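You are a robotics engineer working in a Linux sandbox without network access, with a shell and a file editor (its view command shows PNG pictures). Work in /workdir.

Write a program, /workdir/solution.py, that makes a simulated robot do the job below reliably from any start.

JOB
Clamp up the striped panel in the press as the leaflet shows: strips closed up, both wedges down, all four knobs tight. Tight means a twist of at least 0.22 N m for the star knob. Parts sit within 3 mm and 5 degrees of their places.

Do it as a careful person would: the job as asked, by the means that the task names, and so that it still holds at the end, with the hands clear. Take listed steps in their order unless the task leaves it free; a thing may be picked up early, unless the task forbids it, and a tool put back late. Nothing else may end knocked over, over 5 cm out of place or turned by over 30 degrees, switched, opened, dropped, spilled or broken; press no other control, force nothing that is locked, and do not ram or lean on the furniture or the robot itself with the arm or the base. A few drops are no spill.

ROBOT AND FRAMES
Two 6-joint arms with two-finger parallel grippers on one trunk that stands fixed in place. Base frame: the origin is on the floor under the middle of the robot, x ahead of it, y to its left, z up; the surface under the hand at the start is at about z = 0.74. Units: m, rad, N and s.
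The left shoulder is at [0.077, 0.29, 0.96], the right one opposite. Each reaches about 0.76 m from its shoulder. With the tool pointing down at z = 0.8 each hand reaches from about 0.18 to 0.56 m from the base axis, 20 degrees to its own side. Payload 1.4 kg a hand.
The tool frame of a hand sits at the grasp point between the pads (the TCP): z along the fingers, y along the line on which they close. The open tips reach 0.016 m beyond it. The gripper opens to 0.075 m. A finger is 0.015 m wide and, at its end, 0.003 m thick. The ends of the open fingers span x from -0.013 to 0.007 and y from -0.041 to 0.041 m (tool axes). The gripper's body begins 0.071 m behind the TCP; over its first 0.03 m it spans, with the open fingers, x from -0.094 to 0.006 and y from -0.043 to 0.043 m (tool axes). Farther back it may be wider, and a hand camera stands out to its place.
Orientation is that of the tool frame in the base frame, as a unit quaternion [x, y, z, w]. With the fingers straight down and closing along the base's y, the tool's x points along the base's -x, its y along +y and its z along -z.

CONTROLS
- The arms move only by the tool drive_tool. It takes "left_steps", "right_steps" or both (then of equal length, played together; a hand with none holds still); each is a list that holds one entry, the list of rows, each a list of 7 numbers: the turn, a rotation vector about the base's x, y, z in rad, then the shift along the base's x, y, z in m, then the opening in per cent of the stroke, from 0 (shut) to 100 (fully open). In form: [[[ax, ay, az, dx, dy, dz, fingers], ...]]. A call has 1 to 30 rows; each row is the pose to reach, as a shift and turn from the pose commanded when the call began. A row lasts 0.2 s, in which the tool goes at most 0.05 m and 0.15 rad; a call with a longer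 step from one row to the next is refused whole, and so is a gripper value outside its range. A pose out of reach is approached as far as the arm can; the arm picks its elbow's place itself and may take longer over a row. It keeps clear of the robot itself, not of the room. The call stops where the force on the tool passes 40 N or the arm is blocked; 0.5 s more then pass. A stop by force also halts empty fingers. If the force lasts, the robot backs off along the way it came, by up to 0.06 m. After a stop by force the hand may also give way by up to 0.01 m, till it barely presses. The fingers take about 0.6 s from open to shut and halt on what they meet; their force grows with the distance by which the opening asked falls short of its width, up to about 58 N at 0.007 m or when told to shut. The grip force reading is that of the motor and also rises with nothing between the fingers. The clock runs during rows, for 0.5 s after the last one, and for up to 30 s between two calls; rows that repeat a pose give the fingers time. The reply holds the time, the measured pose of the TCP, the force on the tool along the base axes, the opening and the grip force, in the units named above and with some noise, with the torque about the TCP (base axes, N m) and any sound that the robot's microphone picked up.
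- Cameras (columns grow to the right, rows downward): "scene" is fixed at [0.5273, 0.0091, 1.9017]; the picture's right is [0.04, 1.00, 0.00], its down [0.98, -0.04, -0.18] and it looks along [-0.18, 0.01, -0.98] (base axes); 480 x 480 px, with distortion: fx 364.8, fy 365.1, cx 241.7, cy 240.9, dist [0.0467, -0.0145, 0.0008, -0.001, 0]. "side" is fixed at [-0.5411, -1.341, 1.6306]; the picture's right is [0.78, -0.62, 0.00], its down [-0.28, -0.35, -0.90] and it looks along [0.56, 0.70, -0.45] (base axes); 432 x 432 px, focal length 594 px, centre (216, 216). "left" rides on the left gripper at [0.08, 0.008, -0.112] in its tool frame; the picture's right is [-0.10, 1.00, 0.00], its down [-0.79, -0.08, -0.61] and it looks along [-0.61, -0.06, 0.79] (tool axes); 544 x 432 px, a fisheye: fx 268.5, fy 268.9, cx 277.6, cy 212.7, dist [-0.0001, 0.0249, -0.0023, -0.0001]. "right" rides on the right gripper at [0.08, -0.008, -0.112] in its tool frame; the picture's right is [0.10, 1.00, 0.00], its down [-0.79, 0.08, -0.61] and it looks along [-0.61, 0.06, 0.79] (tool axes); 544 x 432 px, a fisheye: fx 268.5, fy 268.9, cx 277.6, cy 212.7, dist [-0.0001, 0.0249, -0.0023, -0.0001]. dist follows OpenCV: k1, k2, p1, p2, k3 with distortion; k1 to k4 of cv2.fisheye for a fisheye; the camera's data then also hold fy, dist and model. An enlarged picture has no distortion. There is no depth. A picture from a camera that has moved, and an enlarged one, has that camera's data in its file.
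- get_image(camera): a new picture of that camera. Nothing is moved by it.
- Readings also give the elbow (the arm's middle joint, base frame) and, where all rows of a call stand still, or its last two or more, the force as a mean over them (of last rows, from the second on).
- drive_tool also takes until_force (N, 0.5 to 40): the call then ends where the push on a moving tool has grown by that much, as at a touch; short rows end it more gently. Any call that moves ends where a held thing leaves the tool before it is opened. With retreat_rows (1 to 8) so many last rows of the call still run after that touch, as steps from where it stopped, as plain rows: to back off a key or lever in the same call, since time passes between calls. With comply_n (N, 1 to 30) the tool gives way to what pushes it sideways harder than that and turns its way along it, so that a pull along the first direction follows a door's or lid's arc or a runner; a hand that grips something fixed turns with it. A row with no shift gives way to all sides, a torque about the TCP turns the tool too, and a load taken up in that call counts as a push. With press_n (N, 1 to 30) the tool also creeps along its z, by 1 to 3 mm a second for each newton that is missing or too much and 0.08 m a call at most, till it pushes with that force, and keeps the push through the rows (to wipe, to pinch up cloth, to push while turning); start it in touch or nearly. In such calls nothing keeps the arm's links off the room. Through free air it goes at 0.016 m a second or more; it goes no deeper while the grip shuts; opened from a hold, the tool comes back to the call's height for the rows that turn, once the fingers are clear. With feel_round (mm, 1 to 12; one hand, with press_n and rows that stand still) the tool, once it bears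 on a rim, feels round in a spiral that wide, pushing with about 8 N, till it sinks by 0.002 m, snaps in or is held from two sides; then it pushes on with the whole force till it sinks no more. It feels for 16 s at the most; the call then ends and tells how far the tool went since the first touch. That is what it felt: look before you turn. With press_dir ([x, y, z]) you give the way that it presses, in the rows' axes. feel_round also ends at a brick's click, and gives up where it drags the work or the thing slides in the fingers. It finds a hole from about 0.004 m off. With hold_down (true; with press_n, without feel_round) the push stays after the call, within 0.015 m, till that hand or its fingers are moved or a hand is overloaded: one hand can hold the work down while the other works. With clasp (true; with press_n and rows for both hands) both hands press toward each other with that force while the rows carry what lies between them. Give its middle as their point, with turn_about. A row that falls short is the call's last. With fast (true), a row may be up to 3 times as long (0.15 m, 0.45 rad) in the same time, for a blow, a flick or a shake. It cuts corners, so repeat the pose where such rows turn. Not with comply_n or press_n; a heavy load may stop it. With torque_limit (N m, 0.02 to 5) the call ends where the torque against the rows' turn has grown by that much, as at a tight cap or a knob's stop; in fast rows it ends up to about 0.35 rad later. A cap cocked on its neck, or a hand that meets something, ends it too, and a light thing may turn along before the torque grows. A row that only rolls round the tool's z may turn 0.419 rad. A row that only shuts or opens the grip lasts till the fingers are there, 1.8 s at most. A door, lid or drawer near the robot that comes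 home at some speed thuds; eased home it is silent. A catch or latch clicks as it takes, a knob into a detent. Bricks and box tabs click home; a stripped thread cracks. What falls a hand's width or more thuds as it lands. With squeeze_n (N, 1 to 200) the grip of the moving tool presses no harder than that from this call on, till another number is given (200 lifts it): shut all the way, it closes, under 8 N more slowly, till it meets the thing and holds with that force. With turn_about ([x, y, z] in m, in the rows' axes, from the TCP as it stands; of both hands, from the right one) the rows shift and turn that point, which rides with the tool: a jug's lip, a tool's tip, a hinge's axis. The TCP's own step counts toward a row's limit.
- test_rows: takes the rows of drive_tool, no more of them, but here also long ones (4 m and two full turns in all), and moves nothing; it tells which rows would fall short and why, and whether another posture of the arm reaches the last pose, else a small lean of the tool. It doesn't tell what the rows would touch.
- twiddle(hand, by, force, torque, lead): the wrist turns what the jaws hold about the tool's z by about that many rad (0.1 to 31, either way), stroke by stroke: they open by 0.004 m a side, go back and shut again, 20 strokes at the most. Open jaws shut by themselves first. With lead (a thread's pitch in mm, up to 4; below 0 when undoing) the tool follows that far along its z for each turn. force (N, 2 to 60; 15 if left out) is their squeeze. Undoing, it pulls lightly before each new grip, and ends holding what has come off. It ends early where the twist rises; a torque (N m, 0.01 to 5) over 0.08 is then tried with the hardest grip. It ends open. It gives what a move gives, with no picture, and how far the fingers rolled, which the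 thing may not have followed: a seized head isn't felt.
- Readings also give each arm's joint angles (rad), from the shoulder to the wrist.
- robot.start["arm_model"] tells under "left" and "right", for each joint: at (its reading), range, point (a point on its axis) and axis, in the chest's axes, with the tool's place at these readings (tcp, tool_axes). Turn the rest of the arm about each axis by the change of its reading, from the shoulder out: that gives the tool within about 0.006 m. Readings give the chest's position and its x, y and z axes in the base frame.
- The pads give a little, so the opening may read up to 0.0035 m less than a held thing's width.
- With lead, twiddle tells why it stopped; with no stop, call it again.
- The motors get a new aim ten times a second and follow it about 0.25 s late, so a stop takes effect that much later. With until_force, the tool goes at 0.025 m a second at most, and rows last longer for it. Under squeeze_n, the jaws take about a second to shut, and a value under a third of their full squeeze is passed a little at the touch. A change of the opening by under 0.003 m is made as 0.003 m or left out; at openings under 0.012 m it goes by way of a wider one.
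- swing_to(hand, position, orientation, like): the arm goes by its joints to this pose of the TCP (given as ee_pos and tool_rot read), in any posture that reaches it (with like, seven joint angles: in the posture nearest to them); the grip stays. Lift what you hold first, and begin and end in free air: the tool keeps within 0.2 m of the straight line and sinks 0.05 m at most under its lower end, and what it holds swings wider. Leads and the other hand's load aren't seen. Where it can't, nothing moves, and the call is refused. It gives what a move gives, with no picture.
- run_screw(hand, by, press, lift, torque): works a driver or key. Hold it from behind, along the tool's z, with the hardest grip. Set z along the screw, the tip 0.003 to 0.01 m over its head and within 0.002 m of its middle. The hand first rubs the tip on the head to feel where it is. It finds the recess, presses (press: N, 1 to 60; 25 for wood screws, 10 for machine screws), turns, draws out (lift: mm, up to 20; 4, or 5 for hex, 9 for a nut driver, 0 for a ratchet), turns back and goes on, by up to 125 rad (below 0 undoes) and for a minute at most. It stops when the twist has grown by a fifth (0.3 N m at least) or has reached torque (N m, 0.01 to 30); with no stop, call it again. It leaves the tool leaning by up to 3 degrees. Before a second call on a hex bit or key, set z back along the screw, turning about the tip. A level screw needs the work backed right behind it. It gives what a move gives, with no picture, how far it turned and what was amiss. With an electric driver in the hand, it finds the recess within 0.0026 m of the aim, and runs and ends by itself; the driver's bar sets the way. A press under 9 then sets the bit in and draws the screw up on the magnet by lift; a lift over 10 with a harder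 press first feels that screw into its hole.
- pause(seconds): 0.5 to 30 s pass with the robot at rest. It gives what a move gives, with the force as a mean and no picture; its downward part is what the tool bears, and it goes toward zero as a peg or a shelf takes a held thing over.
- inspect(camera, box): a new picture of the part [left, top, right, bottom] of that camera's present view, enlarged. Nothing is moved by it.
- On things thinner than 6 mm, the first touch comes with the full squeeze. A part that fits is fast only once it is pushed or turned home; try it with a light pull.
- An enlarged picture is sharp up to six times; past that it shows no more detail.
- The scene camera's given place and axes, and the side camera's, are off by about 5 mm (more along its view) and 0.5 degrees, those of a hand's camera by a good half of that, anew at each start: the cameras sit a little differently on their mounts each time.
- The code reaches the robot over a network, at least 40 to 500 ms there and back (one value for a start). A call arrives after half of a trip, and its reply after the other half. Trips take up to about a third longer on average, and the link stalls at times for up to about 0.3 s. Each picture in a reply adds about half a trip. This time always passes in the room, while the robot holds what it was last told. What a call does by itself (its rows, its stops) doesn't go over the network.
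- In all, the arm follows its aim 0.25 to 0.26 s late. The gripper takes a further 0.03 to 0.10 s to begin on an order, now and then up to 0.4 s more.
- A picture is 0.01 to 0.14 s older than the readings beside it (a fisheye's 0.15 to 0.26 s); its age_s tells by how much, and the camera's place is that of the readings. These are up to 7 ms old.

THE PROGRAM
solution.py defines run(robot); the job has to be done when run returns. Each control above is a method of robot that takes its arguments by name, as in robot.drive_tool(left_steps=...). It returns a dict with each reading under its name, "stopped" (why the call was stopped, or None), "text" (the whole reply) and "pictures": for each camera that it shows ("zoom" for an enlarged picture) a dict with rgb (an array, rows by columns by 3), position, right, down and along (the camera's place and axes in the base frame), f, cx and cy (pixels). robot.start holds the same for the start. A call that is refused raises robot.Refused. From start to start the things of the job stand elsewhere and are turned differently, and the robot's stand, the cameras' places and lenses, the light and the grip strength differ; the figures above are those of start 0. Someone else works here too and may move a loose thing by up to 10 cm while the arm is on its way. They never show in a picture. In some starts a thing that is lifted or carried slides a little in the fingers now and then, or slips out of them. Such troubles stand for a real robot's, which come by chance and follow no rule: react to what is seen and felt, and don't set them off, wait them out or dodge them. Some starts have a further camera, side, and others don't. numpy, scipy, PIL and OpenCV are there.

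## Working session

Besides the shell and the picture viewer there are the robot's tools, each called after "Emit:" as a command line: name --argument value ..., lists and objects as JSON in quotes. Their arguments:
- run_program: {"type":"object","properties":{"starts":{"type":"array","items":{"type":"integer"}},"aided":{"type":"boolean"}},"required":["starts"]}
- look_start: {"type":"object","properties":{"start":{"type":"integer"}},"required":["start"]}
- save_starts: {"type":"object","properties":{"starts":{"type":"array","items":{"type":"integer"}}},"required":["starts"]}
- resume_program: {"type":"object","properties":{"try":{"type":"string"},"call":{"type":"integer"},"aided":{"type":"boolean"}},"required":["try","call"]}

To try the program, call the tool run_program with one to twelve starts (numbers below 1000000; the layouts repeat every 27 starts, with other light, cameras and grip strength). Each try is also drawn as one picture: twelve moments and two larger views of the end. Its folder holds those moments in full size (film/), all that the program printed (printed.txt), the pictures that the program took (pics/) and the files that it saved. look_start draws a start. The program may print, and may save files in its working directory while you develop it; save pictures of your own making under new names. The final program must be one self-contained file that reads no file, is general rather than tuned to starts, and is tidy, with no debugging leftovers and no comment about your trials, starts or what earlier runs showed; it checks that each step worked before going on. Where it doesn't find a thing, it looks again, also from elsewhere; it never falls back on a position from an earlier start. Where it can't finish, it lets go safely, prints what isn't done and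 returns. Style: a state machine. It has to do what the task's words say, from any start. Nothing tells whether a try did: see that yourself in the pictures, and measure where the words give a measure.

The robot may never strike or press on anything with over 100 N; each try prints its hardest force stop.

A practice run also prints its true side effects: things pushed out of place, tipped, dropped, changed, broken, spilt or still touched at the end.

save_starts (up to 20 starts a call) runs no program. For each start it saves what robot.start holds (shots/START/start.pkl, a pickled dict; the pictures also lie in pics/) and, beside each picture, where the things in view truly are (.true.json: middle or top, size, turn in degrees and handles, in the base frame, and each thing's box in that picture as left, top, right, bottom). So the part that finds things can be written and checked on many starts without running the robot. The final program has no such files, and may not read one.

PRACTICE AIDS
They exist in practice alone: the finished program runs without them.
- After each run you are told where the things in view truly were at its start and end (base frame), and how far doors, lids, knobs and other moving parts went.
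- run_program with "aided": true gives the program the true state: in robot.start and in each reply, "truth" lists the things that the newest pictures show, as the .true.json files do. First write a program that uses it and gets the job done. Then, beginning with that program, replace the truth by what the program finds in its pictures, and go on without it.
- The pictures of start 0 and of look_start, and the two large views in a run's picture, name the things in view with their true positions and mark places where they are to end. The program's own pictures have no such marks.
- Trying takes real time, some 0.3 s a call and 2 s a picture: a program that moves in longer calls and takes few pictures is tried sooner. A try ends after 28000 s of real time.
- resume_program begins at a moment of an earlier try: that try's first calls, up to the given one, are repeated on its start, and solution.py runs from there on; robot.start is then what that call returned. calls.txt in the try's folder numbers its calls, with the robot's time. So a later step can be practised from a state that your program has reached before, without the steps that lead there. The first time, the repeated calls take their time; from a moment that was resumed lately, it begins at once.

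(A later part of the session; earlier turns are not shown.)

```bash
cd /workdir; ls; wc src/*; cat src/a_base.py src/b_kin.py
```

```text
__pycache__
build.sh
core.py
dev.py
exp_hand.py
lib.py
nk.sh
nt.sh
ov.py
pics
plot.py
runs
shots
solution.py
src
start0
tmp
tools_m.py
tr.sh
vis.py
   338   1894  14510 src/a_base.py
    63    409   2647 src/b_kin.py
   193   1133  10058 src/c_fit.py
   252   1585  13274 src/d_hand.py
     8     42    334 src/e_dev.py
   234   1641  13905 src/e_survey.py
   396   2763  22649 src/f_cell.py
   367   2407  20378 src/h_job.py
   147    556   5760 src/k_run.py
  1998  12430 103515 total
from contextlib import suppress
from enum import Enum, auto
from itertools import islice

import cv2
import numpy as np
from scipy.spatial import ConvexHull
from scipy.spatial.transform import Rotation

cv2.setNumThreads(1)
np.set_printoptions(precision=2, suppress=True, linewidth=220)  #D
def note(*a): print(*[round(float(x), 4) if isinstance(x, (float, np.floating)) else x for x in a], file=open("notes.txt", "a"))  #D

# ---------------------------------------------------------------- geometry

X, Y, Z = np.eye(3)
BENCH = 0.74


def rot(v):
    return cv2.Rodrigues(np.asarray(v, float))[0]


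def rotvec(R):
    return Rotation.from_matrix(R).as_rotvec()


def wrap(a, period=2 * np.pi):
    return (a + period / 2) % period - period / 2


def skew(v):
    return np.array([[0, -v[2], v[1]], [v[2], 0, -v[0]], [-v[1], v[0], 0]])


def unit(v):
    return v / np.linalg.norm(v, axis=-1, keepdims=True)


class Pose:
    """A rigid placement; `a @ b` chains two, `a(points)` maps points."""

    def __init__(self, p=(0, 0, 0), R=np.eye(3)):
        self.p, self.R = np.array(p, float), np.array(R, float)

    @staticmethod
    def flat(x, y, z, yaw=0.0):
        return Pose((x, y, z), rot(Z * yaw))

    def __matmul__(self, other):
        return Pose(self.p + self.R @ other.p, self.R @ other.R)

    def __call__(self, points):
        return np.asarray(points, float) @ self.R.T + self.p

    @property
    def inv(self):
        return Pose(-self.R.T @ self.p, self.R.T)

    @property
    def yaw(self):
        return np.arctan2(self.R[1, 0], self.R[0, 0])

    @property
    def tilt(self):
        return np.arccos(np.clip(self.R[2, 2], -1, 1))

    def shifted(self, d):
        return Pose(self.p + d, self.R)

    def nudged(self, twist, pivot=None):
        """Shift by twist[:3] and turn by twist[3:] about the pivot, in the outer frame's axes."""
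        pivot = self.p if pivot is None else pivot
        M = rot(twist[3:])
        return Pose(pivot + M @ (self.p - pivot) + twist[:3], M @ self.R)

    @staticmethod
    def of(twist):
        return Pose(twist[:3], rot(twist[3:]))

    def twist_to(self, other):
        return np.r_[other.p - self.p, rotvec(other.R @ self.R.T)]


def tool_axes(heading, lean=0.0):
    """Jaws level and across the heading; the fingers lean from straight down toward the heading."""
    return rot(Z * heading) @ rot(-Y * lean) @ np.diag([-1.0, 1.0, -1.0])


# ---------------------------------------------------------------- shapes

BOX_EDGES = [(0, 1), (2, 3), (4, 5), (6, 7), (0, 2), (1, 3), (4, 6), (5, 7), (0, 4), (1, 5), (2, 6), (3, 7)]


def box(x0, x1, y0, y1, z0, z1):
    return np.array([[x, y, z] for x in (x0, x1) for y in (y0, y1) for z in (z0, z1)], float)


def ring(x, y, z, r, n=16):
    a = np.arange(n) * 2 * np.pi / n
    return np.c_[x + r * np.cos(a), y + r * np.sin(a), np.full(n, z)]


def post(x, y, r, z0, z1):
    return np.r_[ring(x, y, z0, r, 10), ring(x, y, z1, r, 10)]


def faces(corners):
    """The planes (normal, offset) round the convex solid with these corners."""
    return np.unique(np.round(ConvexHull(corners).equations, 7), axis=0)


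def depth_in(points, solid):
    """Positive inside the solid, negative outside."""
    return -(points @ solid[:, :3].T + solid[:, 3]).max(-1)


def line_samples(a, b, step):
    a, d = np.asarray(a, float), np.subtract(b, a)
    n = max(2, int(np.linalg.norm(d) / step))
    return a + np.outer((np.arange(n) + 0.5) / n, d), np.tile(unit(d), (n, 1))


def loop_samples(points):
    return points, unit(np.roll(points, -1, 0) - np.roll(points, 1, 0))


class Shape:
    """Convex solids, and points with tangents on the edges that a camera can see; rims show only in outline."""

    def __init__(self, boxes=(), curves=(), studs=(), solids=(), rims=(), step=0.004):
        self.studs, self.rims = studs, rims
        self.solids = [faces(corners) for corners in boxes]
        parts = [self._real(*line_samples(c[a], c[b], step)) for c in boxes for a, b in BOX_EDGES] + list(curves)
        self.P, self.T = (np.concatenate(x) for x in zip(*parts))
        others = [post(x, y, r * 0.97, z0, z1) for x, y, r, z0, z1 in studs] + list(solids)
        self.solids += [faces(corners) for corners in others]
        self.pieces = list(boxes) + others
        self.corners = np.concatenate(self.pieces)
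        self.skin = np.concatenate([self.corners, self.P] + [P for P, _ in rims])
        self.low, self.high = self.corners.min(0), self.corners.max(0)
        self.middle = (self.low + self.high) / 2
        self.radius = np.linalg.norm(self.corners - self.middle, axis=1).max()

    def _real(self, P, T):
        """Drop edge points that lie inside the union of the boxes or on a flat part of its skin."""
        u = unit(np.cross(T, [0.36, 0.48, 0.8]))
        a = (np.arange(16) * np.pi / 8 + 0.1)[:, None, None]
        around = P + 3e-4 * (np.cos(a) * u + np.sin(a) * np.cross(T, u))
        filled = np.any([depth_in(around, s) > 0 for s in self.solids], 0).sum(0)
        keep = (np.abs(filled - 8) > 1) & (filled < 15)
        return P[keep], T[keep]

    def edges(self, eye):
        """The fixed edges and the outlines of the round studs as seen from the eye."""
        parts = [(self.P, self.T)]
        for P, T in self.rims:
            outline = ~self.hides(P, 2 * P - eye)
            parts.append((P[outline], T[outline]))
        for x, y, r, z0, z1 in self.studs:
            toward = np.arctan2(eye[1] - y, eye[0] - x)
            half = np.arccos(r / max(np.hypot(eye[0] - x, eye[1] - y), 1.01 * r))
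            for a in (toward - half, toward + half):
                u, v = x + r * np.cos(a), y + r * np.sin(a)
                parts.append(line_samples((u, v, z0), (u, v, z1), 0.0025))
        return tuple(np.concatenate(x) for x in zip(*parts))

    def gap(self, points, beyond):
        """About how near the points come to this shape; anything over `beyond` is not told apart."""
        points = points[np.all((points > self.low - beyond) & (points < self.high + beyond), 1)]
        return min(beyond, *(-depth_in(points, s).max() for s in self.solids)) if len(points) else beyond

    def hides(self, points, eye):
        """Which of the points this shape covers from the eye (all in its own frame)."""
        D = eye - points
        along = np.clip(((self.middle - points) * D).sum(1) / (D * D).sum(1), 0, 1)
        near = np.flatnonzero(np.linalg.norm(points + along[:, None] * D - self.middle, axis=1) < self.radius)
        covered = np.zeros(len(points), bool)
        for solid in self.solids if len(near) else ():
            if np.any(depth_in(eye, solid) > 0):
                continue
            height = points[near] @ solid[:, :3].T + solid[:, 3] + 1e-4
            slope = D[near] @ solid[:, :3].T
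            slope[np.abs(slope) < 1e-12] = 1e-12
            t = -height / slope
            covered[near] |= np.where(slope < 0, t, 0).max(1).clip(0) < np.where(slope > 0, t, 1).min(1).clip(None, 1)
        return covered


def gap_between(shape, other, pose, beyond):
    """About how near another shape, at that pose in this one's frame, comes to it."""
    middle = pose(other.middle)
    if np.linalg.norm(middle - np.clip(middle, shape.low, shape.high)) > other.radius + beyond:
        return beyond
    return min(shape.gap(pose(other.skin), beyond), other.gap(pose.inv(shape.skin), beyond))


# The press's frame: origin on the bench amid the studs, x toward the fence.
RUNNER_TOP, PANEL_TOP, BAR_TOP, STUD_TOP = 0.032, 0.050, 0.070, 0.084
FENCE_X, RAIL_END_X, RAIL_Y = 0.1085, -0.084, 0.1212
STUD_X, STUD_Y, SLOT_Y = 0.1213, 0.0551, 0.1002
STRIP_HALF, STRIP_HEIGHT, TONGUE = 0.120, 0.018, 0.004


def press_shape():
    boxes = [box(-0.1362, 0.1360, -0.1422, 0.1422, 0, 0.012), box(FENCE_X, 0.1345, -0.1362, 0.1362, 0.012, 0.047)]
    curves, studs = [], []
    for s in (-1, 1):
        block = box(-0.1343, -0.1030, s * 0.0821, s * 0.1182, 0.012, 0.0472)
        block[[5, 7], 0] = -0.1085
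        boxes += [block,
                  box(RAIL_END_X, FENCE_X, s * RAIL_Y, s * 0.1362, 0.012, 0.041),
                  box(-0.1103, FENCE_X, s * STUD_Y - 0.013, s * STUD_Y + 0.013, 0.012, RUNNER_TOP),
                  box(-0.1343, -0.1103, s * STUD_Y - 0.013, s * STUD_Y + 0.013, 0.012, 0.047)]
        for e in (-1, 1):
            studs.append((e * STUD_X, s * STUD_Y, 0.004, 0.047, STUD_TOP - 0.001))
            curves += [loop_samples(ring(e * STUD_X, s * STUD_Y, STUD_TOP, 0.003, 8)),
                       loop_samples(ring(e * 0.0902, s * 0.0221, 0.01201, 0.0038, 8))]
    return Shape(boxes, curves, studs)


def strip_shape(width, tongues=False):
    """Along x, standing on z = 0; the width is that of the top face."""
    boxes = [box(-STRIP_HALF, STRIP_HALF, -width / 2, width / 2, 0, STRIP_HEIGHT)]
    if tongues:
        boxes.append(box(-STRIP_HALF, STRIP_HALF, -width / 2 - TONGUE, width / 2 + TONGUE, 0.006, 0.012))
    return Shape(boxes)


def bar_shape():
    holes = [loop_samples(ring(e * STUD_X, 0, 0.02001, 0.005, 14)) for e in (-1, 1)]
    return Shape([box(-0.136, 0.136, -0.013, 0.013, 0, 0.020)], holes)


def wedge_shape():
    """The upright face looks along +x, the sloping one along -x."""
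    body = box(-0.0135, 0.0135, -0.015, 0.015, 0, 0.045)
    body[[0, 2], 0] = -0.0065
    return Shape([body], step=0.002)


def knob_shape():
    """A lobe points along x."""
    a = np.arange(42) * np.pi / 21
    r = 0.0175 + 0.0013 * np.cos(6 * a)
    stars = [np.c_[r * np.cos(a), r * np.sin(a), np.full(len(a), z)] for z in (0.0105, 0.0203)]
    return Shape(curves=[loop_samples(ring(0, 0, 0.02201, r, n)) for r, n in ((0.00624, 24), (0.0043, 20))],
                 rims=[loop_samples(c) for c in stars + [ring(0, 0, 0.02201, 0.0161, 30), ring(0, 0, 0, 0.010, 32)]],
                 studs=[(0, 0, 0.010, 0, 0.0105)], solids=[post(0, 0, 0.0165, 0.0105, 0.0219)])


def leaflet_shape():
    """The sheet's foot lies along y; it leans back toward +x on its stand."""
    sheet = np.array([[0, -0.209, 0.004], [0, 0.209, 0.004], [0.15, 0.209, 0.268], [0.15, -0.209, 0.268]])
    return Shape(curves=[line_samples(a, b, 0.006) for a, b in zip(sheet, np.roll(sheet, 1, 0))],
                 solids=[np.r_[sheet, box(0, 0.193, -0.209, 0.209, 0, 0.001)]])


SHAPES = {"press": press_shape(), "leaflet": leaflet_shape(), "wide ash": strip_shape(0.036), "narrow ash": strip_shape(0.026),
          "wide walnut": strip_shape(0.028, True), "narrow walnut": strip_shape(0.020, True),
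          "bar": bar_shape(), "wedge": wedge_shape(), "knob": knob_shape()}


# ---------------------------------------------------------------- pictures

class View:
    """One picture with its lens; points are given in the camera's own frame."""

    def __init__(self, picture):
        u, _, v = np.linalg.svd(np.array([picture["right"], picture["down"], picture["along"]], float).T)
        self.given = Pose(picture["position"], u @ v)
        self.rgb = np.asarray(picture["rgb"])
        self.focal = np.array([picture["f"], picture.get("fy", picture["f"])], float)
        self.centre = np.array([picture["cx"], picture["cy"]], float)
        self.dist = np.array(picture.get("dist", np.zeros(5)), float)
        self.fisheye = picture.get("model") == "fisheye"
        self.size = np.array(self.rgb.shape[1::-1])
        self._smooth = self._maps = None

    def pixels(self, C):
        k, xy = self.dist, C[..., :2]
        if self.fisheye:
            r = np.linalg.norm(xy, axis=-1)
            t = np.arctan2(r, C[..., 2])
            s = t * t
            n = xy * (t * (1 + s * (k[0] + s * (k[1] + s * (k[2] + s * k[3])))) / np.maximum(r, 1e-9))[..., None]
        else:
            n = xy / np.maximum(C[..., 2:], 1e-4)
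            s = np.minimum((n * n).sum(-1, keepdims=True), 2)
            n = n * (1 + s * (k[0] + s * (k[1] + s * k[4])) + 2 * (n @ k[[3, 2]])[..., None]) + s * k[[3, 2]]
        return n * self.focal + self.centre

    def shows(self, C, margin=4):
        uv = self.pixels(C)
        inside = (C[..., 2] > 0.03) & np.all((uv > margin) & (uv < self.size - 1 - margin), -1)
        return inside & (np.linalg.norm(uv - self.centre, axis=-1) < 1.1 * self.focal[0]) if self.fisheye else inside

    def gradient(self, C):
        """Pixels per metre of a point's motion: N x 2 x 3."""
        uv = self.pixels(C)
        return np.stack([(self.pixels(C + 1e-5 * e) - uv) / 1e-5 for e in (X, Y, Z)], -1)

    @property
    def smooth(self):
        if self._smooth is None:
            self._smooth = cv2.GaussianBlur(np.sqrt(self.rgb.astype(np.float32) + 8) * 16, (0, 0), 0.7)
        return self._smooth

    @property
    def edge_maps(self):
        """For each of eight normal directions, the distance to the nearest edge that has it."""
        if self._maps is None:
            image = cv2.GaussianBlur(self.smooth, (0, 0), 0.8)
            gx, gy = cv2.Sobel(image, -1, 1, 0), cv2.Sobel(image, -1, 0, 1)
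            size = np.hypot(gx, gy)
            best = size.argmax(2)[..., None]
            gx, gy = (np.take_along_axis(g, best, 2)[..., 0] for g in (gx, gy))
            low = max(12.0, 3.0 * np.percentile(size.max(2), 30))
            edge = cv2.Canny(gx.astype(np.int16), gy.astype(np.int16), low, 1.8 * low, L2gradient=True) > 0
            direction = np.arctan2(gy, gx) * 8 / np.pi
            self._maps = np.stack([cv2.distanceTransform(
                np.uint8(~(edge & (np.abs(wrap(direction - k, 8)) < 1.1))), cv2.DIST_L2, 3) for k in range(8)])
        return self._maps

    def edge_peaks(self, uv, normal, reach, keep=3):
        """Offsets and strengths of the clearest colour steps along each normal."""
        s = np.arange(-reach - 1.5, reach + 1.51, 0.5)
        along = np.c_[-normal[:, 1], normal[:, 0]]
        profile = 0
        for side in (-1.5, 0, 1.5):
            g = ((uv + side * along)[:, None] + s[:, None] * normal[:, None]).astype(np.float32)
            profile = profile + cv2.remap(self.smooth, g[..., 0], g[..., 1], cv2.INTER_CUBIC, borderMode=cv2.BORDER_REPLICATE)
        step = np.linalg.norm(profile[:, 2:] - profile[:, :-2], axis=2) / 5.2
        a, b, c = step[:, :-2], step[:, 1:-1], step[:, 2:]
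        strength = np.where((b > a) & (b >= c) & (b > 2.5), b, 0)
        offset = s[2:-2] + np.clip(0.25 * (a - c) / np.minimum(a - 2 * b + c, -1e-6), -0.5, 0.5)
        order = np.argsort(-strength, 1)[:, :keep]
        return np.take_along_axis(offset, order, 1), np.take_along_axis(strength, order, 1)


# ---------------------------------------------------------------- kinematics

SIDE = {"left": 1, "right": -1}
SHOULDER_X, SHOULDER_Y, SHOULDER_Z, SHOULDER_OUT = 0.06, 0.30, 0.96, 0.02
UPPER_ARM, FOREARM, WRIST, HAND = 0.264, np.array([0.245, 0, 0.06]), 0.074, np.array([0.1664, 0, -0.044])
FLANGE_TO_TOOL = np.array([[0, 0, 1.0], [0, 1, 0], [-1, 0, 0]])
JOINT_LOW = np.array([-2.4, -1.4, 0.42, -1.48, 0.10, -2.0])
JOINT_HIGH = np.array([2.4, 2.0, 2.9, 1.48, 3.04, 2.0])


def shoulder(side):
    return np.array([SHOULDER_X, side * SHOULDER_Y, SHOULDER_Z])


def chain(side, q):
    """The tool's pose, and a point on and the axis of each of the six joints."""
    R1 = rot(-side * q[0] * Z)
    R2 = R1 @ rot(q[1] * Y)
    R3 = R2 @ rot((q[2] - np.pi / 2) * Y)
    R4 = R3 @ rot(q[3] * Y)
    R5 = R4 @ rot(side * (q[4] - np.pi / 2) * Z)
    R6 = R5 @ rot(-side * q[5] * X)
    points = np.cumsum([shoulder(side), R1[:, 0] * SHOULDER_OUT, R2[:, 2] * UPPER_ARM, R3 @ FOREARM, R4[:, 0] * WRIST, 0 * X], 0)
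    axes = np.array([-side * Z, R1[:, 1], R1[:, 1], R1[:, 1], side * R4[:, 2], -side * R5[:, 0]])
    return Pose(points[5] + R6 @ HAND, R6 @ FLANGE_TO_TOOL), points, axes


def forward(side, q):
    return chain(side, q)[0]


def jacobian(side, q):
    tool, points, axes = chain(side, q)
    return np.r_[np.cross(axes, tool.p - points).T, axes.T]


def inverse(side, tool):
    """The joint angles for a tool pose, elbow up, or None if the arm is too short."""
    flange = tool.R @ FLANGE_TO_TOOL.T
    wrist = tool.p - flange @ HAND - shoulder(side)
    swing = np.arctan2(wrist[1], wrist[0])
    R1 = rot(swing * Z)
    pointing = R1.T @ flange[:, 0]
    pitch, sway = np.arctan2(-pointing[2], pointing[0]), np.arcsin(np.clip(pointing[1], -1, 1))
    out = np.hypot(wrist[0], wrist[1]) - SHOULDER_OUT - WRIST * np.cos(pitch)
    up = wrist[2] + WRIST * np.sin(pitch)
    forearm = np.linalg.norm(FOREARM)
    cosine = (out * out + up * up - UPPER_ARM ** 2 - forearm ** 2) / (2 * UPPER_ARM * forearm)
    if abs(cosine) > 1:
        return None
    bend = np.arccos(cosine)
    q2 = np.arctan2(out, up) - np.arctan2(forearm * np.sin(bend), UPPER_ARM + forearm * cosine)
    q3 = bend + np.arctan2(FOREARM[2], FOREARM[0])
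    roll = (R1 @ rot(pitch * Y) @ rot(sway * Z)).T @ flange
    return np.array([-side * swing, q2, q3, pitch - q2 - q3 + np.pi / 2, np.pi / 2 + side * sway,
                     -side * np.arctan2(roll[2, 1], roll[1, 1])])


def joint_room(q):
    """How far the posture is from the nearest joint limit; negative beyond it."""
    return -1.0 if q is None else min((q - JOINT_LOW).min(), (JOINT_HIGH - q).min())
```

```bash
cd /workdir; cat src/c_fit.py src/d_hand.py
```

```text
# ---------------------------------------------------------------- matching shapes to pictures

FIXED = np.zeros((6, 0))
RANDOM = np.random.default_rng(1)


def lying(shift, turn):
    """The spread of a thing that may slide and turn on a level surface."""
    return np.diag([shift, shift, 0, 0, 0, turn])[:, [0, 1, 5]]


def loose(shift, turn):
    return np.diag(np.r_[np.broadcast_to(shift, 3), np.broadcast_to(turn, 3)])


class Item:
    """A shape in a match. The spread's columns are its one-sigma twists; a rider moves with the camera.

    A match tells how much of its edges is in view (seen), which share of that meets an edge in the
    picture (agree), and that share for the edges that fix its least certain motion (firm).
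    """

    def __init__(self, shape, pose, spread=FIXED, rides=False, measured=True, outline=False):
        self.shape, self.start, self.pose, self.spread = shape, pose, pose, spread
        self.rides, self.measured, self.outline = rides, measured, outline
        self.seen, self.agree, self.firm, self.found = 0, 0.0, 0.0, False

    @property
    def quality(self):
        return (self.agree + self.firm) / 2 if self.spread.size else self.agree


class Match:
    """Finds the camera's and the items' poses at which the items' edges meet those in the pictures."""

    def __init__(self, views, camera, spread, items):
        self.views, self.start, self.camera, self.spread, self.items = views, camera, camera, spread, items
        ends = np.cumsum([spread.shape[1]] + [item.spread.shape[1] for item in items])
        self.own = slice(0, ends[0])
        for item, a, b in zip(items, ends, ends[1:]):
            item.own = slice(a, b)
        self.z = np.zeros(ends[-1])
        self.cov = np.eye(ends[-1])
        self.score = self.agree = 0.0
        self._place(self.z)
        self._sample()

    def _place(self, z):
        self.z = z
        self.camera = self.start.nudged(self.spread @ z[self.own])
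        for item in self.items:
            item.pose = item.start.nudged(item.spread @ z[item.own])
            item.frame = self.start if item.rides else self.camera
            item.local = item.frame.inv @ item.pose

    def _sample(self):
        """Choose the edge points that are in view, each in the sharpest picture that shows it."""
        self.groups = []
        eyes = [item.local.inv for item in self.items]
        for item, eye in zip(self.items, eyes):
            if not item.measured:
                continue
            P, T = item.shape.edges(eye.p)
            C = item.local(P)
            which = np.full(len(P), -1)
            for k, view in sorted(enumerate(self.views), key=lambda e: e[1].focal[0]):
                which[view.shows(C)] = k
            keep = np.flatnonzero(which >= 0)
            for other, inward in zip(self.items, eyes):
                if len(keep) and not item.outline:
                    keep = keep[~other.shape.hides(inward(C[keep]), inward.p)]
            for k, view in enumerate(self.views):
                mine = keep[which[keep] == k]
                if len(mine):
                    length = np.linalg.norm(view.pixels(item.local(P[mine] + 1e-3 * T[mine])) - view.pixels(C[mine]), axis=1)
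                    self.groups.append((item, view, P[mine], T[mine], np.clip(length * 1.5, 0, 1)))

    def _project(self):
        """For each picture: the points' pixels, normals, weights, items and their motion per variable."""
        out = {}
        for item, view, P, T, weight in self.groups:
            C = item.local(P)
            uv, G = view.pixels(C), view.gradient(C)
            tangent = unit(np.einsum("nij,nj->ni", G, T @ item.local.R.T) + 1e-9)
            G = G @ item.frame.R.T
            J = np.zeros((len(P), 2, len(self.z)))
            lever = P @ item.pose.R.T
            J[..., item.own] = np.concatenate([G, np.cross(lever[:, None], G)], 2) @ item.spread
            if not item.rides:
                lever = lever + item.pose.p - self.camera.p
                J[..., self.own] = -np.concatenate([G, np.cross(lever[:, None], G)], 2) @ self.spread
            owner = np.full(len(P), self.items.index(item))
            out.setdefault(view, []).append((uv, np.c_[-tangent[:, 1], tangent[:, 0]], weight, owner, J))
        return [(view, *(np.concatenate(x) for x in zip(*parts))) for view, parts in out.items()]

    def search(self, tries=3, crowd=1200):
        """Anneal a crowd of guesses on the edge maps, then refine the best distinct ones."""
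        total = sum(len(group[2]) for group in self.groups)
        if total < 12:
            return self.refine()
        parts = []
        for view, uv, normal, weight, _, J in self._project():
            pick = RANDOM.random(len(uv)) < weight * 350 / total
            facing = np.round(np.arctan2(normal[pick, 1], normal[pick, 0]) * 8 / np.pi).astype(int) % 8
            parts.append((view, np.float32(uv[pick]), facing, np.float32(J[pick])))
        motion = np.concatenate([J.reshape(-1, len(self.z)) for *_, J in parts])
        _, size, axes = np.linalg.svd(motion / np.sqrt(max(len(motion), 1) / 2), full_matrices=False)
        axes, size = axes[size > 1.0], size[size > 1.0]
        if not len(size):
            return self.refine()
        parts = [(view, uv, facing, J @ np.float32(axes.T)) for view, uv, facing, J in parts]

        def cost(guesses, blur):
            misses = []
            for view, uv, facing, J in parts:
                at = (uv[..., None] + J @ np.float32(guesses.T) + 0.5).astype(np.int32)
                x, y = np.clip(at[:, 0], 0, view.size[0] - 1), np.clip(at[:, 1], 0, view.size[1] - 1)
                misses.append(np.minimum(view.edge_maps[facing[:, None], y, x] / blur, 1))
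            return np.concatenate(misses).mean(0) + 0.004 * (guesses ** 2).sum(1)

        guesses = RANDOM.normal(size=(2 * crowd, len(size))) * 1.2
        guesses[0] = 0
        for blur in np.geomspace(np.clip(size[0] * 0.6, 3, 14), 2.5, 6):
            best = guesses[np.argsort(cost(guesses, blur))[:crowd // 12]]
            step = np.minimum(blur * 0.45 / size, 0.6)
            guesses = np.r_[best, np.repeat(best, 11, 0) + RANDOM.normal(size=(11 * len(best), len(size))) * step]
        guesses = guesses[np.argsort(cost(guesses, 2.5))]
        results = []
        for _ in range(tries):
            if len(guesses):
                self._place(guesses[0] @ axes)
                self.refine((5, 3, 2))
                results.append((self.score, self.z))
                guesses = guesses[np.linalg.norm((guesses - guesses[0]) * size, axis=1) > 4]
        self._place(max(results, key=lambda r: r[0])[1])
        return self.refine((3, 2, 2))

    def brightness(self, C):
        """The pictures' brightness at points in the camera's frame, or NaN where they are hidden."""
        points, shade = C.reshape(-1, 3), np.full(C.shape[:-1], np.nan).ravel()
        hidden = np.any([item.shape.hides(item.local.inv(points), item.local.inv.p) for item in self.items], 0)
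        for view in self.views:
            uv, shown = np.float32(view.pixels(points)), view.shows(points) & ~hidden
            shade[shown] = cv2.remap(np.float32(view.rgb).mean(2), uv[:, :1], uv[:, 1:], cv2.INTER_LINEAR)[shown, 0]
        return shade.reshape(C.shape[:-1])

    def retry(self, item, starts, spread):
        """Search for one item alone, from other starts and more widely, and keep what fits better."""
        others = [Item(other.shape, item.frame @ other.local, measured=False) for other in self.items if other is not item]
        rivals = [Item(item.shape, start, spread) for start in starts]
        for rival in rivals:
            Match(self.views, item.frame, FIXED, [rival] + others).search(3, 720)
        best = max(rivals, key=lambda rival: rival.quality * min(2 * rival.seen / item.seen, 1))
        if best.quality > item.quality + 0.03 and best.agree > item.agree + 0.03 and 2 * best.seen > item.seen:
            item.start, self.z[item.own] = best.pose, 0
            self._place(self.z)
            self.refine()

    def refine(self, reaches=(5, 3, 2, 2)):
        """Robust least squares on the colour steps found across the edges."""
        self._sample()
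        for item in self.items:
            item.seen, item.agree, item.firm = 0, 0.0, 0.0
        if not self.groups:
            return self
        for reach in reaches:
            rows = [(np.einsum("ni,nik->nk", normal, J), weight, owner, *view.edge_peaks(uv, normal, reach))
                    for view, uv, normal, weight, owner, J in self._project()]
            A, weight, owner, offset, strength = (np.concatenate(x) for x in zip(*rows))
            trust = np.minimum(strength / 10, 1) * (strength / np.maximum(strength[:, :1], 1e-6)) ** 0.5
            step = np.zeros(len(self.z))
            for width in np.geomspace(reach / 2, max(reach / 5, 0.5), 4):
                miss = offset - (A @ step)[:, None]
                pull = trust / (1 + (miss / width) ** 2) ** 2
                nearest = pull.argmax(1)[:, None]
                w = np.take_along_axis(pull, nearest, 1)[:, 0] * weight / max(width, 1.2) ** 2
                information = (A.T * w) @ A + np.eye(len(step))
                step = np.linalg.solve(information, A.T @ (w * np.take_along_axis(offset, nearest, 1)[:, 0]) - self.z)
            self._place(self.z + step)
        hit = ((np.abs(offset - (A @ step)[:, None]) < 1.0) & (strength > 3)).any(1) * weight
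        for k, item in enumerate(self.items):
            item.seen = weight[owner == k].sum()
            item.agree = hit[owner == k].sum() / max(item.seen, 1)
            mine = A[owner == k, item.own]
            if mine.size:
                whole, met = ((mine.T * w[owner == k]) @ mine + np.eye(mine.shape[1]) for w in (weight, hit))
                item.firm = np.linalg.eigvals(np.linalg.solve(whole, met)).real.min()
        self.cov = np.linalg.inv(information)
        self.agree = hit.sum() / max(weight.sum(), 1)
        self.score = self.agree - 0.002 * self.z @ self.z
        return self


# ---------------------------------------------------------------- one arm

STROKE = 0.075
MOUNT = {"left": Pose((0.08, 0.008, -0.1117), rot([-0.4961, -0.5473, 1.6017])),
         "right": Pose((0.08, -0.008, -0.1113), rot([-0.5330, -0.4837, 1.4156]))}
PLAY = np.array([3.2, 1.0, 0.2, 0.6, 1.4, 1.0]) * 1e-3
FRICTION = np.array([4.5, 15.5, 9.0, 9.5, 9.7, 7.7]) * 1e-3
STIFFNESS = np.array([80.0, 80.0, 80.0, 10.0, 10.0, 10.0])
STRETCHED = 0.75
FLEX = np.array([0, 0.83, 0.12, 6.9, 7.8, 0]) * 1e-3
# What the readings leave out: joint offsets, the base's and the tip's twist, a passing twist, the wrist's flex.
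ERROR_MEAN = np.r_[0, 3, 3, 22, 0, 0, 6, 0, -2, 0, -15, 0, np.zeros(13)] * 1e-3
PASSING = np.r_[[0.5] * 3, [1.7] * 3] * 1e-3
ERROR_SPREAD = np.r_[np.r_[5, 7, 4, 35, 16, 30, 15, 13, 6, 7, 9, 12, 2.5, 2.5, 2.5, 6, 6, 6] * 1e-3, PASSING, 2.5e-3]

FINGER_OUTLINES = np.array([[[3.8, 0.1, 15.2], [-4.4, 0, 15.0], [-6.7, 0, 14.4], [-19.0, 0, 0.2], [-31.0, 0.7, -13.4]],
                            [[3.8, 0.1, 15.2], [6.5, 1.5, 12.4], [6.4, 2.9, 5.2], [6.7, 6.4, -15.4], [8.8, 11.2, -29.7]]]) * 1e-3
FINGER_SECTIONS = np.array([[-6, 5, 2, 16], [-13, 7, 3, 8], [-33, 7, 6.5, -15], [-80, 10, 26, -68]]) * 1e-3
TRUNK = Shape([box(-0.1, 0.165, -0.436, 0.436, 0.795, 0.857)],
              solids=[post(SHOULDER_X, s * SHOULDER_Y, 0.06, 0.857, 1.0) for s in (-1, 1)], step=0.01)
# The room that the robot itself keeps free round a hand, whatever its opening.
BULK = Shape([box(-0.095, 0.010, -0.062, 0.062, -0.085, -0.042)], step=0.01, solids=[
    np.r_[box(-0.013, 0.007, -0.047, 0.047, 0.015, 0.016), box(-0.06, 0.01, -0.062, 0.062, -0.043, -0.042)],
    box(-0.085, -0.005, -0.045, 0.045, -0.21, -0.085), box(0.06, 0.103, -0.022, 0.022, -0.133, -0.1)])
_HANDS = {}


class Trouble(Exception):
    """A step did not go as planned."""


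def hand_shape(width):
    """The gripper and its camera in the tool's frame, with the fingers' outlines as edges."""
    key = round(width, 4)
    if key not in _HANDS:
        solids = [box(-0.094, 0.010, -0.045, 0.045, -0.105, -0.066), box(-0.085, -0.005, -0.04, 0.04, -0.21, -0.105),
                  box(-0.0105, 0.0105, -0.027, 0.027, -0.023, -0.001) @ rot(0.657 * Y) + [0.08, 0, -0.1115]]
        curves = []
        for s in (-1, 1):
            sections = [[[x, s * (key / 2 + y), z] for x in (x0, x1) for y in (0, thick)] for x0, x1, thick, z in FINGER_SECTIONS]
            solids += [np.array(sections[0] + sections[1] + sections[2]), np.array(sections[2] + sections[3])]
            for outline in (FINGER_OUTLINES + [0, key / 2, 0]) * [1, s, 1]:
                curves += [line_samples(a, b, 0.001) for a, b in zip(outline, outline[1:])]
        _HANDS[key] = shape = Shape(curves=curves, solids=solids)
        shape.skin = np.r_[shape.corners, shape.P[::5]]
    return _HANDS[key]


def gravity_torque(side, q):
    tool, points, axes = chain(side, q)
    centres = np.r_[(points[1:4] + points[2:5]) / 2, tool([[-0.044, 0, -0.09]])]
    carried = np.array([11.8, 9.8, 4.4, 9.8]) * (np.arange(6)[:, None] <= [1, 2, 3, 5])
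    lever = carried @ centres - carried.sum(1)[:, None] * points
    return axes[:, 1] * lever[:, 0] - axes[:, 0] * lever[:, 1]


class Hand:
    """Moves one arm by its joints, and learns from its camera where the readings are wrong."""

    def __init__(self, robot, name):
        self.robot, self.name, self.side = robot, name, SIDE[name]
        self.mount, self.lens = MOUNT[name], View(robot.start["pictures"][name])
        self.rest = Pose((0.08, 0.47 * self.side, 1.0), tool_axes(1.45 * self.side))
        self.errors, self.cov = ERROR_MEAN.copy(), np.diag(ERROR_SPREAD ** 2)
        self.lead = np.array([-FRICTION, FRICTION]) + [0, -0.0007, -0.0023, 0.0009, 0, 0]
        self.q = np.delete(robot.start[name + "_joint angles"], 2)
        self._read(robot.start)
        self.aim, self.looked_at = self.motors.copy(), self.q
        self.opening, self.parked = STROKE, False
        self.held = self.grasp = self.slip = None

    def _read(self, reply):
        q = np.delete(reply[self.name + "_joint angles"], 2)
        told = Pose(reply[self.name + "_ee_pos"], Rotation.from_quat(reply[self.name + "_tool_rot"]).as_matrix())
        weight = np.r_[[5e3] * 3, [1e3] * 3]
        self.motors = q + np.linalg.lstsq(np.r_[jacobian(self.side, q) * weight[:, None], np.eye(6) * 2e3],
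                                          np.r_[forward(self.side, q).twist_to(told) * weight, np.zeros(6)], rcond=None)[0]
        self.q = np.clip(self.q, self.motors - PLAY, self.motors + PLAY)
        self.width = reply[self.name + "_grip_width"]
        self.force, self.moment = np.array(reply[self.name + "_ft_force"]), np.array(reply[self.name + "_moment"])

    # ---- where the tool truly is

    def _model(self, errors):
        base = Pose().nudged(errors[6:12], shoulder(self.side))
        return base, Pose.of(errors[12:18] + errors[18:24]), FLEX + np.eye(6)[3] * errors[24]

    def tool_at(self, q, errors=None):
        errors = self.errors if errors is None else errors
        base, tip, flex = self._model(errors)
        return base @ forward(self.side, q + errors[:6] + flex * gravity_torque(self.side, q)) @ tip

    @property
    def tool(self):
        return self.tool_at(self.q)

    def solve(self, pose, room=0.0):
        """The joint readings that bring the tool to this pose, or None."""
        base, tip, flex = self._model(self.errors)
        q = inverse(self.side, base.inv @ pose @ tip.inv)
        if q is not None:
            q = q - self.errors[:6]
            q = q - flex * gravity_torque(self.side, q)
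        return q if joint_room(q) >= room else None

    def trunk_gap(self, q, held=None, grasp=None):
        """How near the hand, and what it holds, come to the robot's own trunk."""
        told = forward(self.side, q)
        bodies = [(BULK, told)] + ([(held.shape, told @ grasp)] if held else [])
        return min(gap_between(TRUNK, shape, pose, 0.02) for shape, pose in bodies)

    def picture(self, zoom=None):
        if zoom is None:
            return View(self.robot.get_image(camera=self.name)["pictures"][self.name])
        return View(self.robot.inspect(camera=self.name, box=zoom)["pictures"]["zoom"])

    def box_round(self, point, size):
        """The part of the camera's view, so many pixels wide, that shows the point."""
        middle = np.clip(self.lens.pixels((self.tool @ self.mount).inv(point)), size / 2, self.lens.size - size / 2)
        return [int(a) for a in (*(middle - size / 2), *(middle + size / 2))]

    def camera_spread(self):
        """The camera's expected pose and the twists by which the errors may move it."""
        keep = np.exp(-np.linalg.norm(self.q - self.looked_at) / 0.4 - 0.1)
        fade = np.r_[np.ones(18), [keep] * 6, 1]
        self.errors, self.looked_at = self.errors * fade, self.q
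        self.cov = self.cov * np.outer(fade, fade) + np.diag(np.r_[np.zeros(18), (1 - keep ** 2) * PASSING ** 2, 0])
        camera = self.tool @ self.mount
        return camera, np.array([camera.twist_to(self.tool_at(self.q, self.errors + 0.01 * e) @ self.mount) / 0.01
                                 for e in np.linalg.cholesky(self.cov).T]).T

    def learn(self, match):
        root, own = np.linalg.cholesky(self.cov), match.own
        n = len(root)
        self.errors = self.errors + root @ match.z[own][:n]
        self.cov = root @ (match.cov[own, own][:n, :n] + 1e-4 * np.eye(n)) @ root.T

    def find_fingers(self):
        """Measure the camera's place on its mount from the fingers' outlines."""
        fingers = Item(hand_shape(self.width), Pose(), outline=True)
        match = Match([self.picture([180, 130, 376, 286])], MOUNT[self.name], loose(0.0025, 0.004), [fingers]).search(4, 2400)
        if fingers.agree > 0.6:
            self.mount = match.camera
        note("fingers", fingers.agree)  #D

    # ---- moving

    def settle(self):
        """Wait until the arm stands still."""
        for _ in range(5):
            before = forward(self.side, self.motors)
            self._read(self.robot.pause(seconds=0.5))
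            if np.linalg.norm(forward(self.side, self.motors).p - before.p) < 0.0006:
                return
            note("  still moving", (forward(self.side, self.motors).p - before.p) * 1e3, self.q[2])  #D

    def park(self):
        if not self.parked:
            self.anchor(self.rest)
            self.parked = True

    def anchor(self, told):
        """Swing to a pose of the readings, which also makes the commanded pose known again."""
        turn, aim = Rotation.from_matrix(told.R).as_quat(), inverse(self.side, told)
        try:
            self._read(self.robot.swing_to(hand=self.name, position=told.p.tolist(), orientation=turn.tolist(),
                                           like=np.insert(aim, 2, 0).tolist()))
        except self.robot.Refused as refusal:
            self.aim = self.motors.copy()
            raise Trouble(f"the {self.name} arm cannot swing: {refusal}")
        self.aim = aim

    def _drive(self, aims, **options):
        """Command these joint angles, one a row, with more rows wherever a step is too long."""
        poses = [forward(self.side, self.aim)]
        for a, b in zip([self.aim] + aims, aims):
            step = poses[-1].twist_to(forward(self.side, b))
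            n = int(max(np.linalg.norm(step[:3]) / 0.043, np.linalg.norm(step[3:]) / 0.13)) + 1
            poses += [forward(self.side, a + (b - a) * (k + 1) / n) for k in range(n)]
        fingers = float(np.clip(100 * self.opening / STROKE, 0, 100))
        self.parked = False
        for first in range(0, len(poses) - 1, 30):
            rows = [np.roll(poses[first].twist_to(pose), 3).tolist() + [fingers] for pose in poses[first + 1:first + 31]]
            reply = self.robot.drive_tool(**{self.name + "_steps": [rows]}, **options)
            self._read(reply)
            if reply["stopped"]:
                self.aim = self.motors.copy()
                raise Trouble(f"the {self.name} arm stopped: {reply['stopped']}")
            if "out of reach" in reply["text"]:
                self.anchor(poses[first:first + 31][-1])
        self.aim = aims[-1]
        if self.aim[2] < STRETCHED:
            self.settle()

    def _give(self, q, force):
        """How far the joints' aims must lie ahead for the tool to exert this force and moment."""
        force = np.array(force, float)
        if self.held:
            tool, weight = forward(self.side, q), self.held.weight * Z
            force += np.r_[weight, np.cross(tool.R @ self.grasp(self.held.shape.middle), weight)]
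        return jacobian(self.side, q).T @ force / STIFFNESS

    def can_push(self, pose, force):
        q = self.solve(pose)
        if q is None:
            return False
        aim = q + self._give(q, force)
        return joint_room(aim) > -0.02 and self.trunk_gap(aim) > 0.005

    def follow(self, path, force=np.zeros(6), ramp=None, learn=0.25, **options):
        """Run through joint angles, leading each joint by its play and friction, and end exerting the force."""
        last, motors, aims = self.q, self.motors, []
        lead = np.clip(self.aim - motors - self._give(last, np.zeros(6)), *self.lead)
        for k, q in enumerate(path):
            moves = np.abs(q - last) > 4e-4
            ahead = np.where(moves, q + PLAY * np.sign(q - last), motors)
            lead = np.clip(lead + 5 * (ahead - motors), *self.lead)
            last, motors = np.where(moves, q, last), ahead
            aims.append(motors + lead + self._give(q, force * min((k + 1) / (ramp or len(path)), 1)))
        self._drive(aims, **options)
        note("move", self.name, len(path), "dq", (self.q - path[-1]) * 1e3, "dp", (self.tool.p - self.tool_at(path[-1]).p) * 1e3, "F", self.force, self.moment, "w", self.width)  #D
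        self.lead -= learn * np.clip(self.motors - motors, -0.01, 0.01) * (self.lead == lead)

    def line(self, start, poses, step, turn=0.08):
        """Joint angles along straight lines through the poses, or None if any is out of reach."""
        path = []
        for a, b in zip([start] + list(poses), poses):
            twist = a.twist_to(b)
            n = int(max(np.linalg.norm(twist[:3]) / step, np.linalg.norm(twist[3:]) / turn)) + 1
            path += [self.solve(a.nudged(twist * (k + 1) / n), -0.04) for k in range(n)]
        return None if any(q is None for q in path) else path

    def move(self, *poses, step=0.008, **options):
        path = self.line(self.tool, poses, step)
        if path is None:
            raise Trouble(f"the {self.name} arm cannot reach")
        self.follow(path, **options)

    def arrive(self, pose, last):
        """Go on to the pose, allowing for the miss at the last one; near full stretch the arm follows loosely."""
        for _ in range(2):
            miss = self.tool.p - last.p
            last = pose.shifted(-miss * np.clip(np.linalg.norm(miss) / 0.002 - 0.6, 0, 0.8))
            self.move(last if self.solve(last, -0.04) is not None else pose, step=0.004)
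            if np.linalg.norm(self.tool.p - pose.p) < 0.0025:
                return

    def set_opening(self, width):
        self.opening = min(width, STROKE)
        self._drive([self.aim])
```

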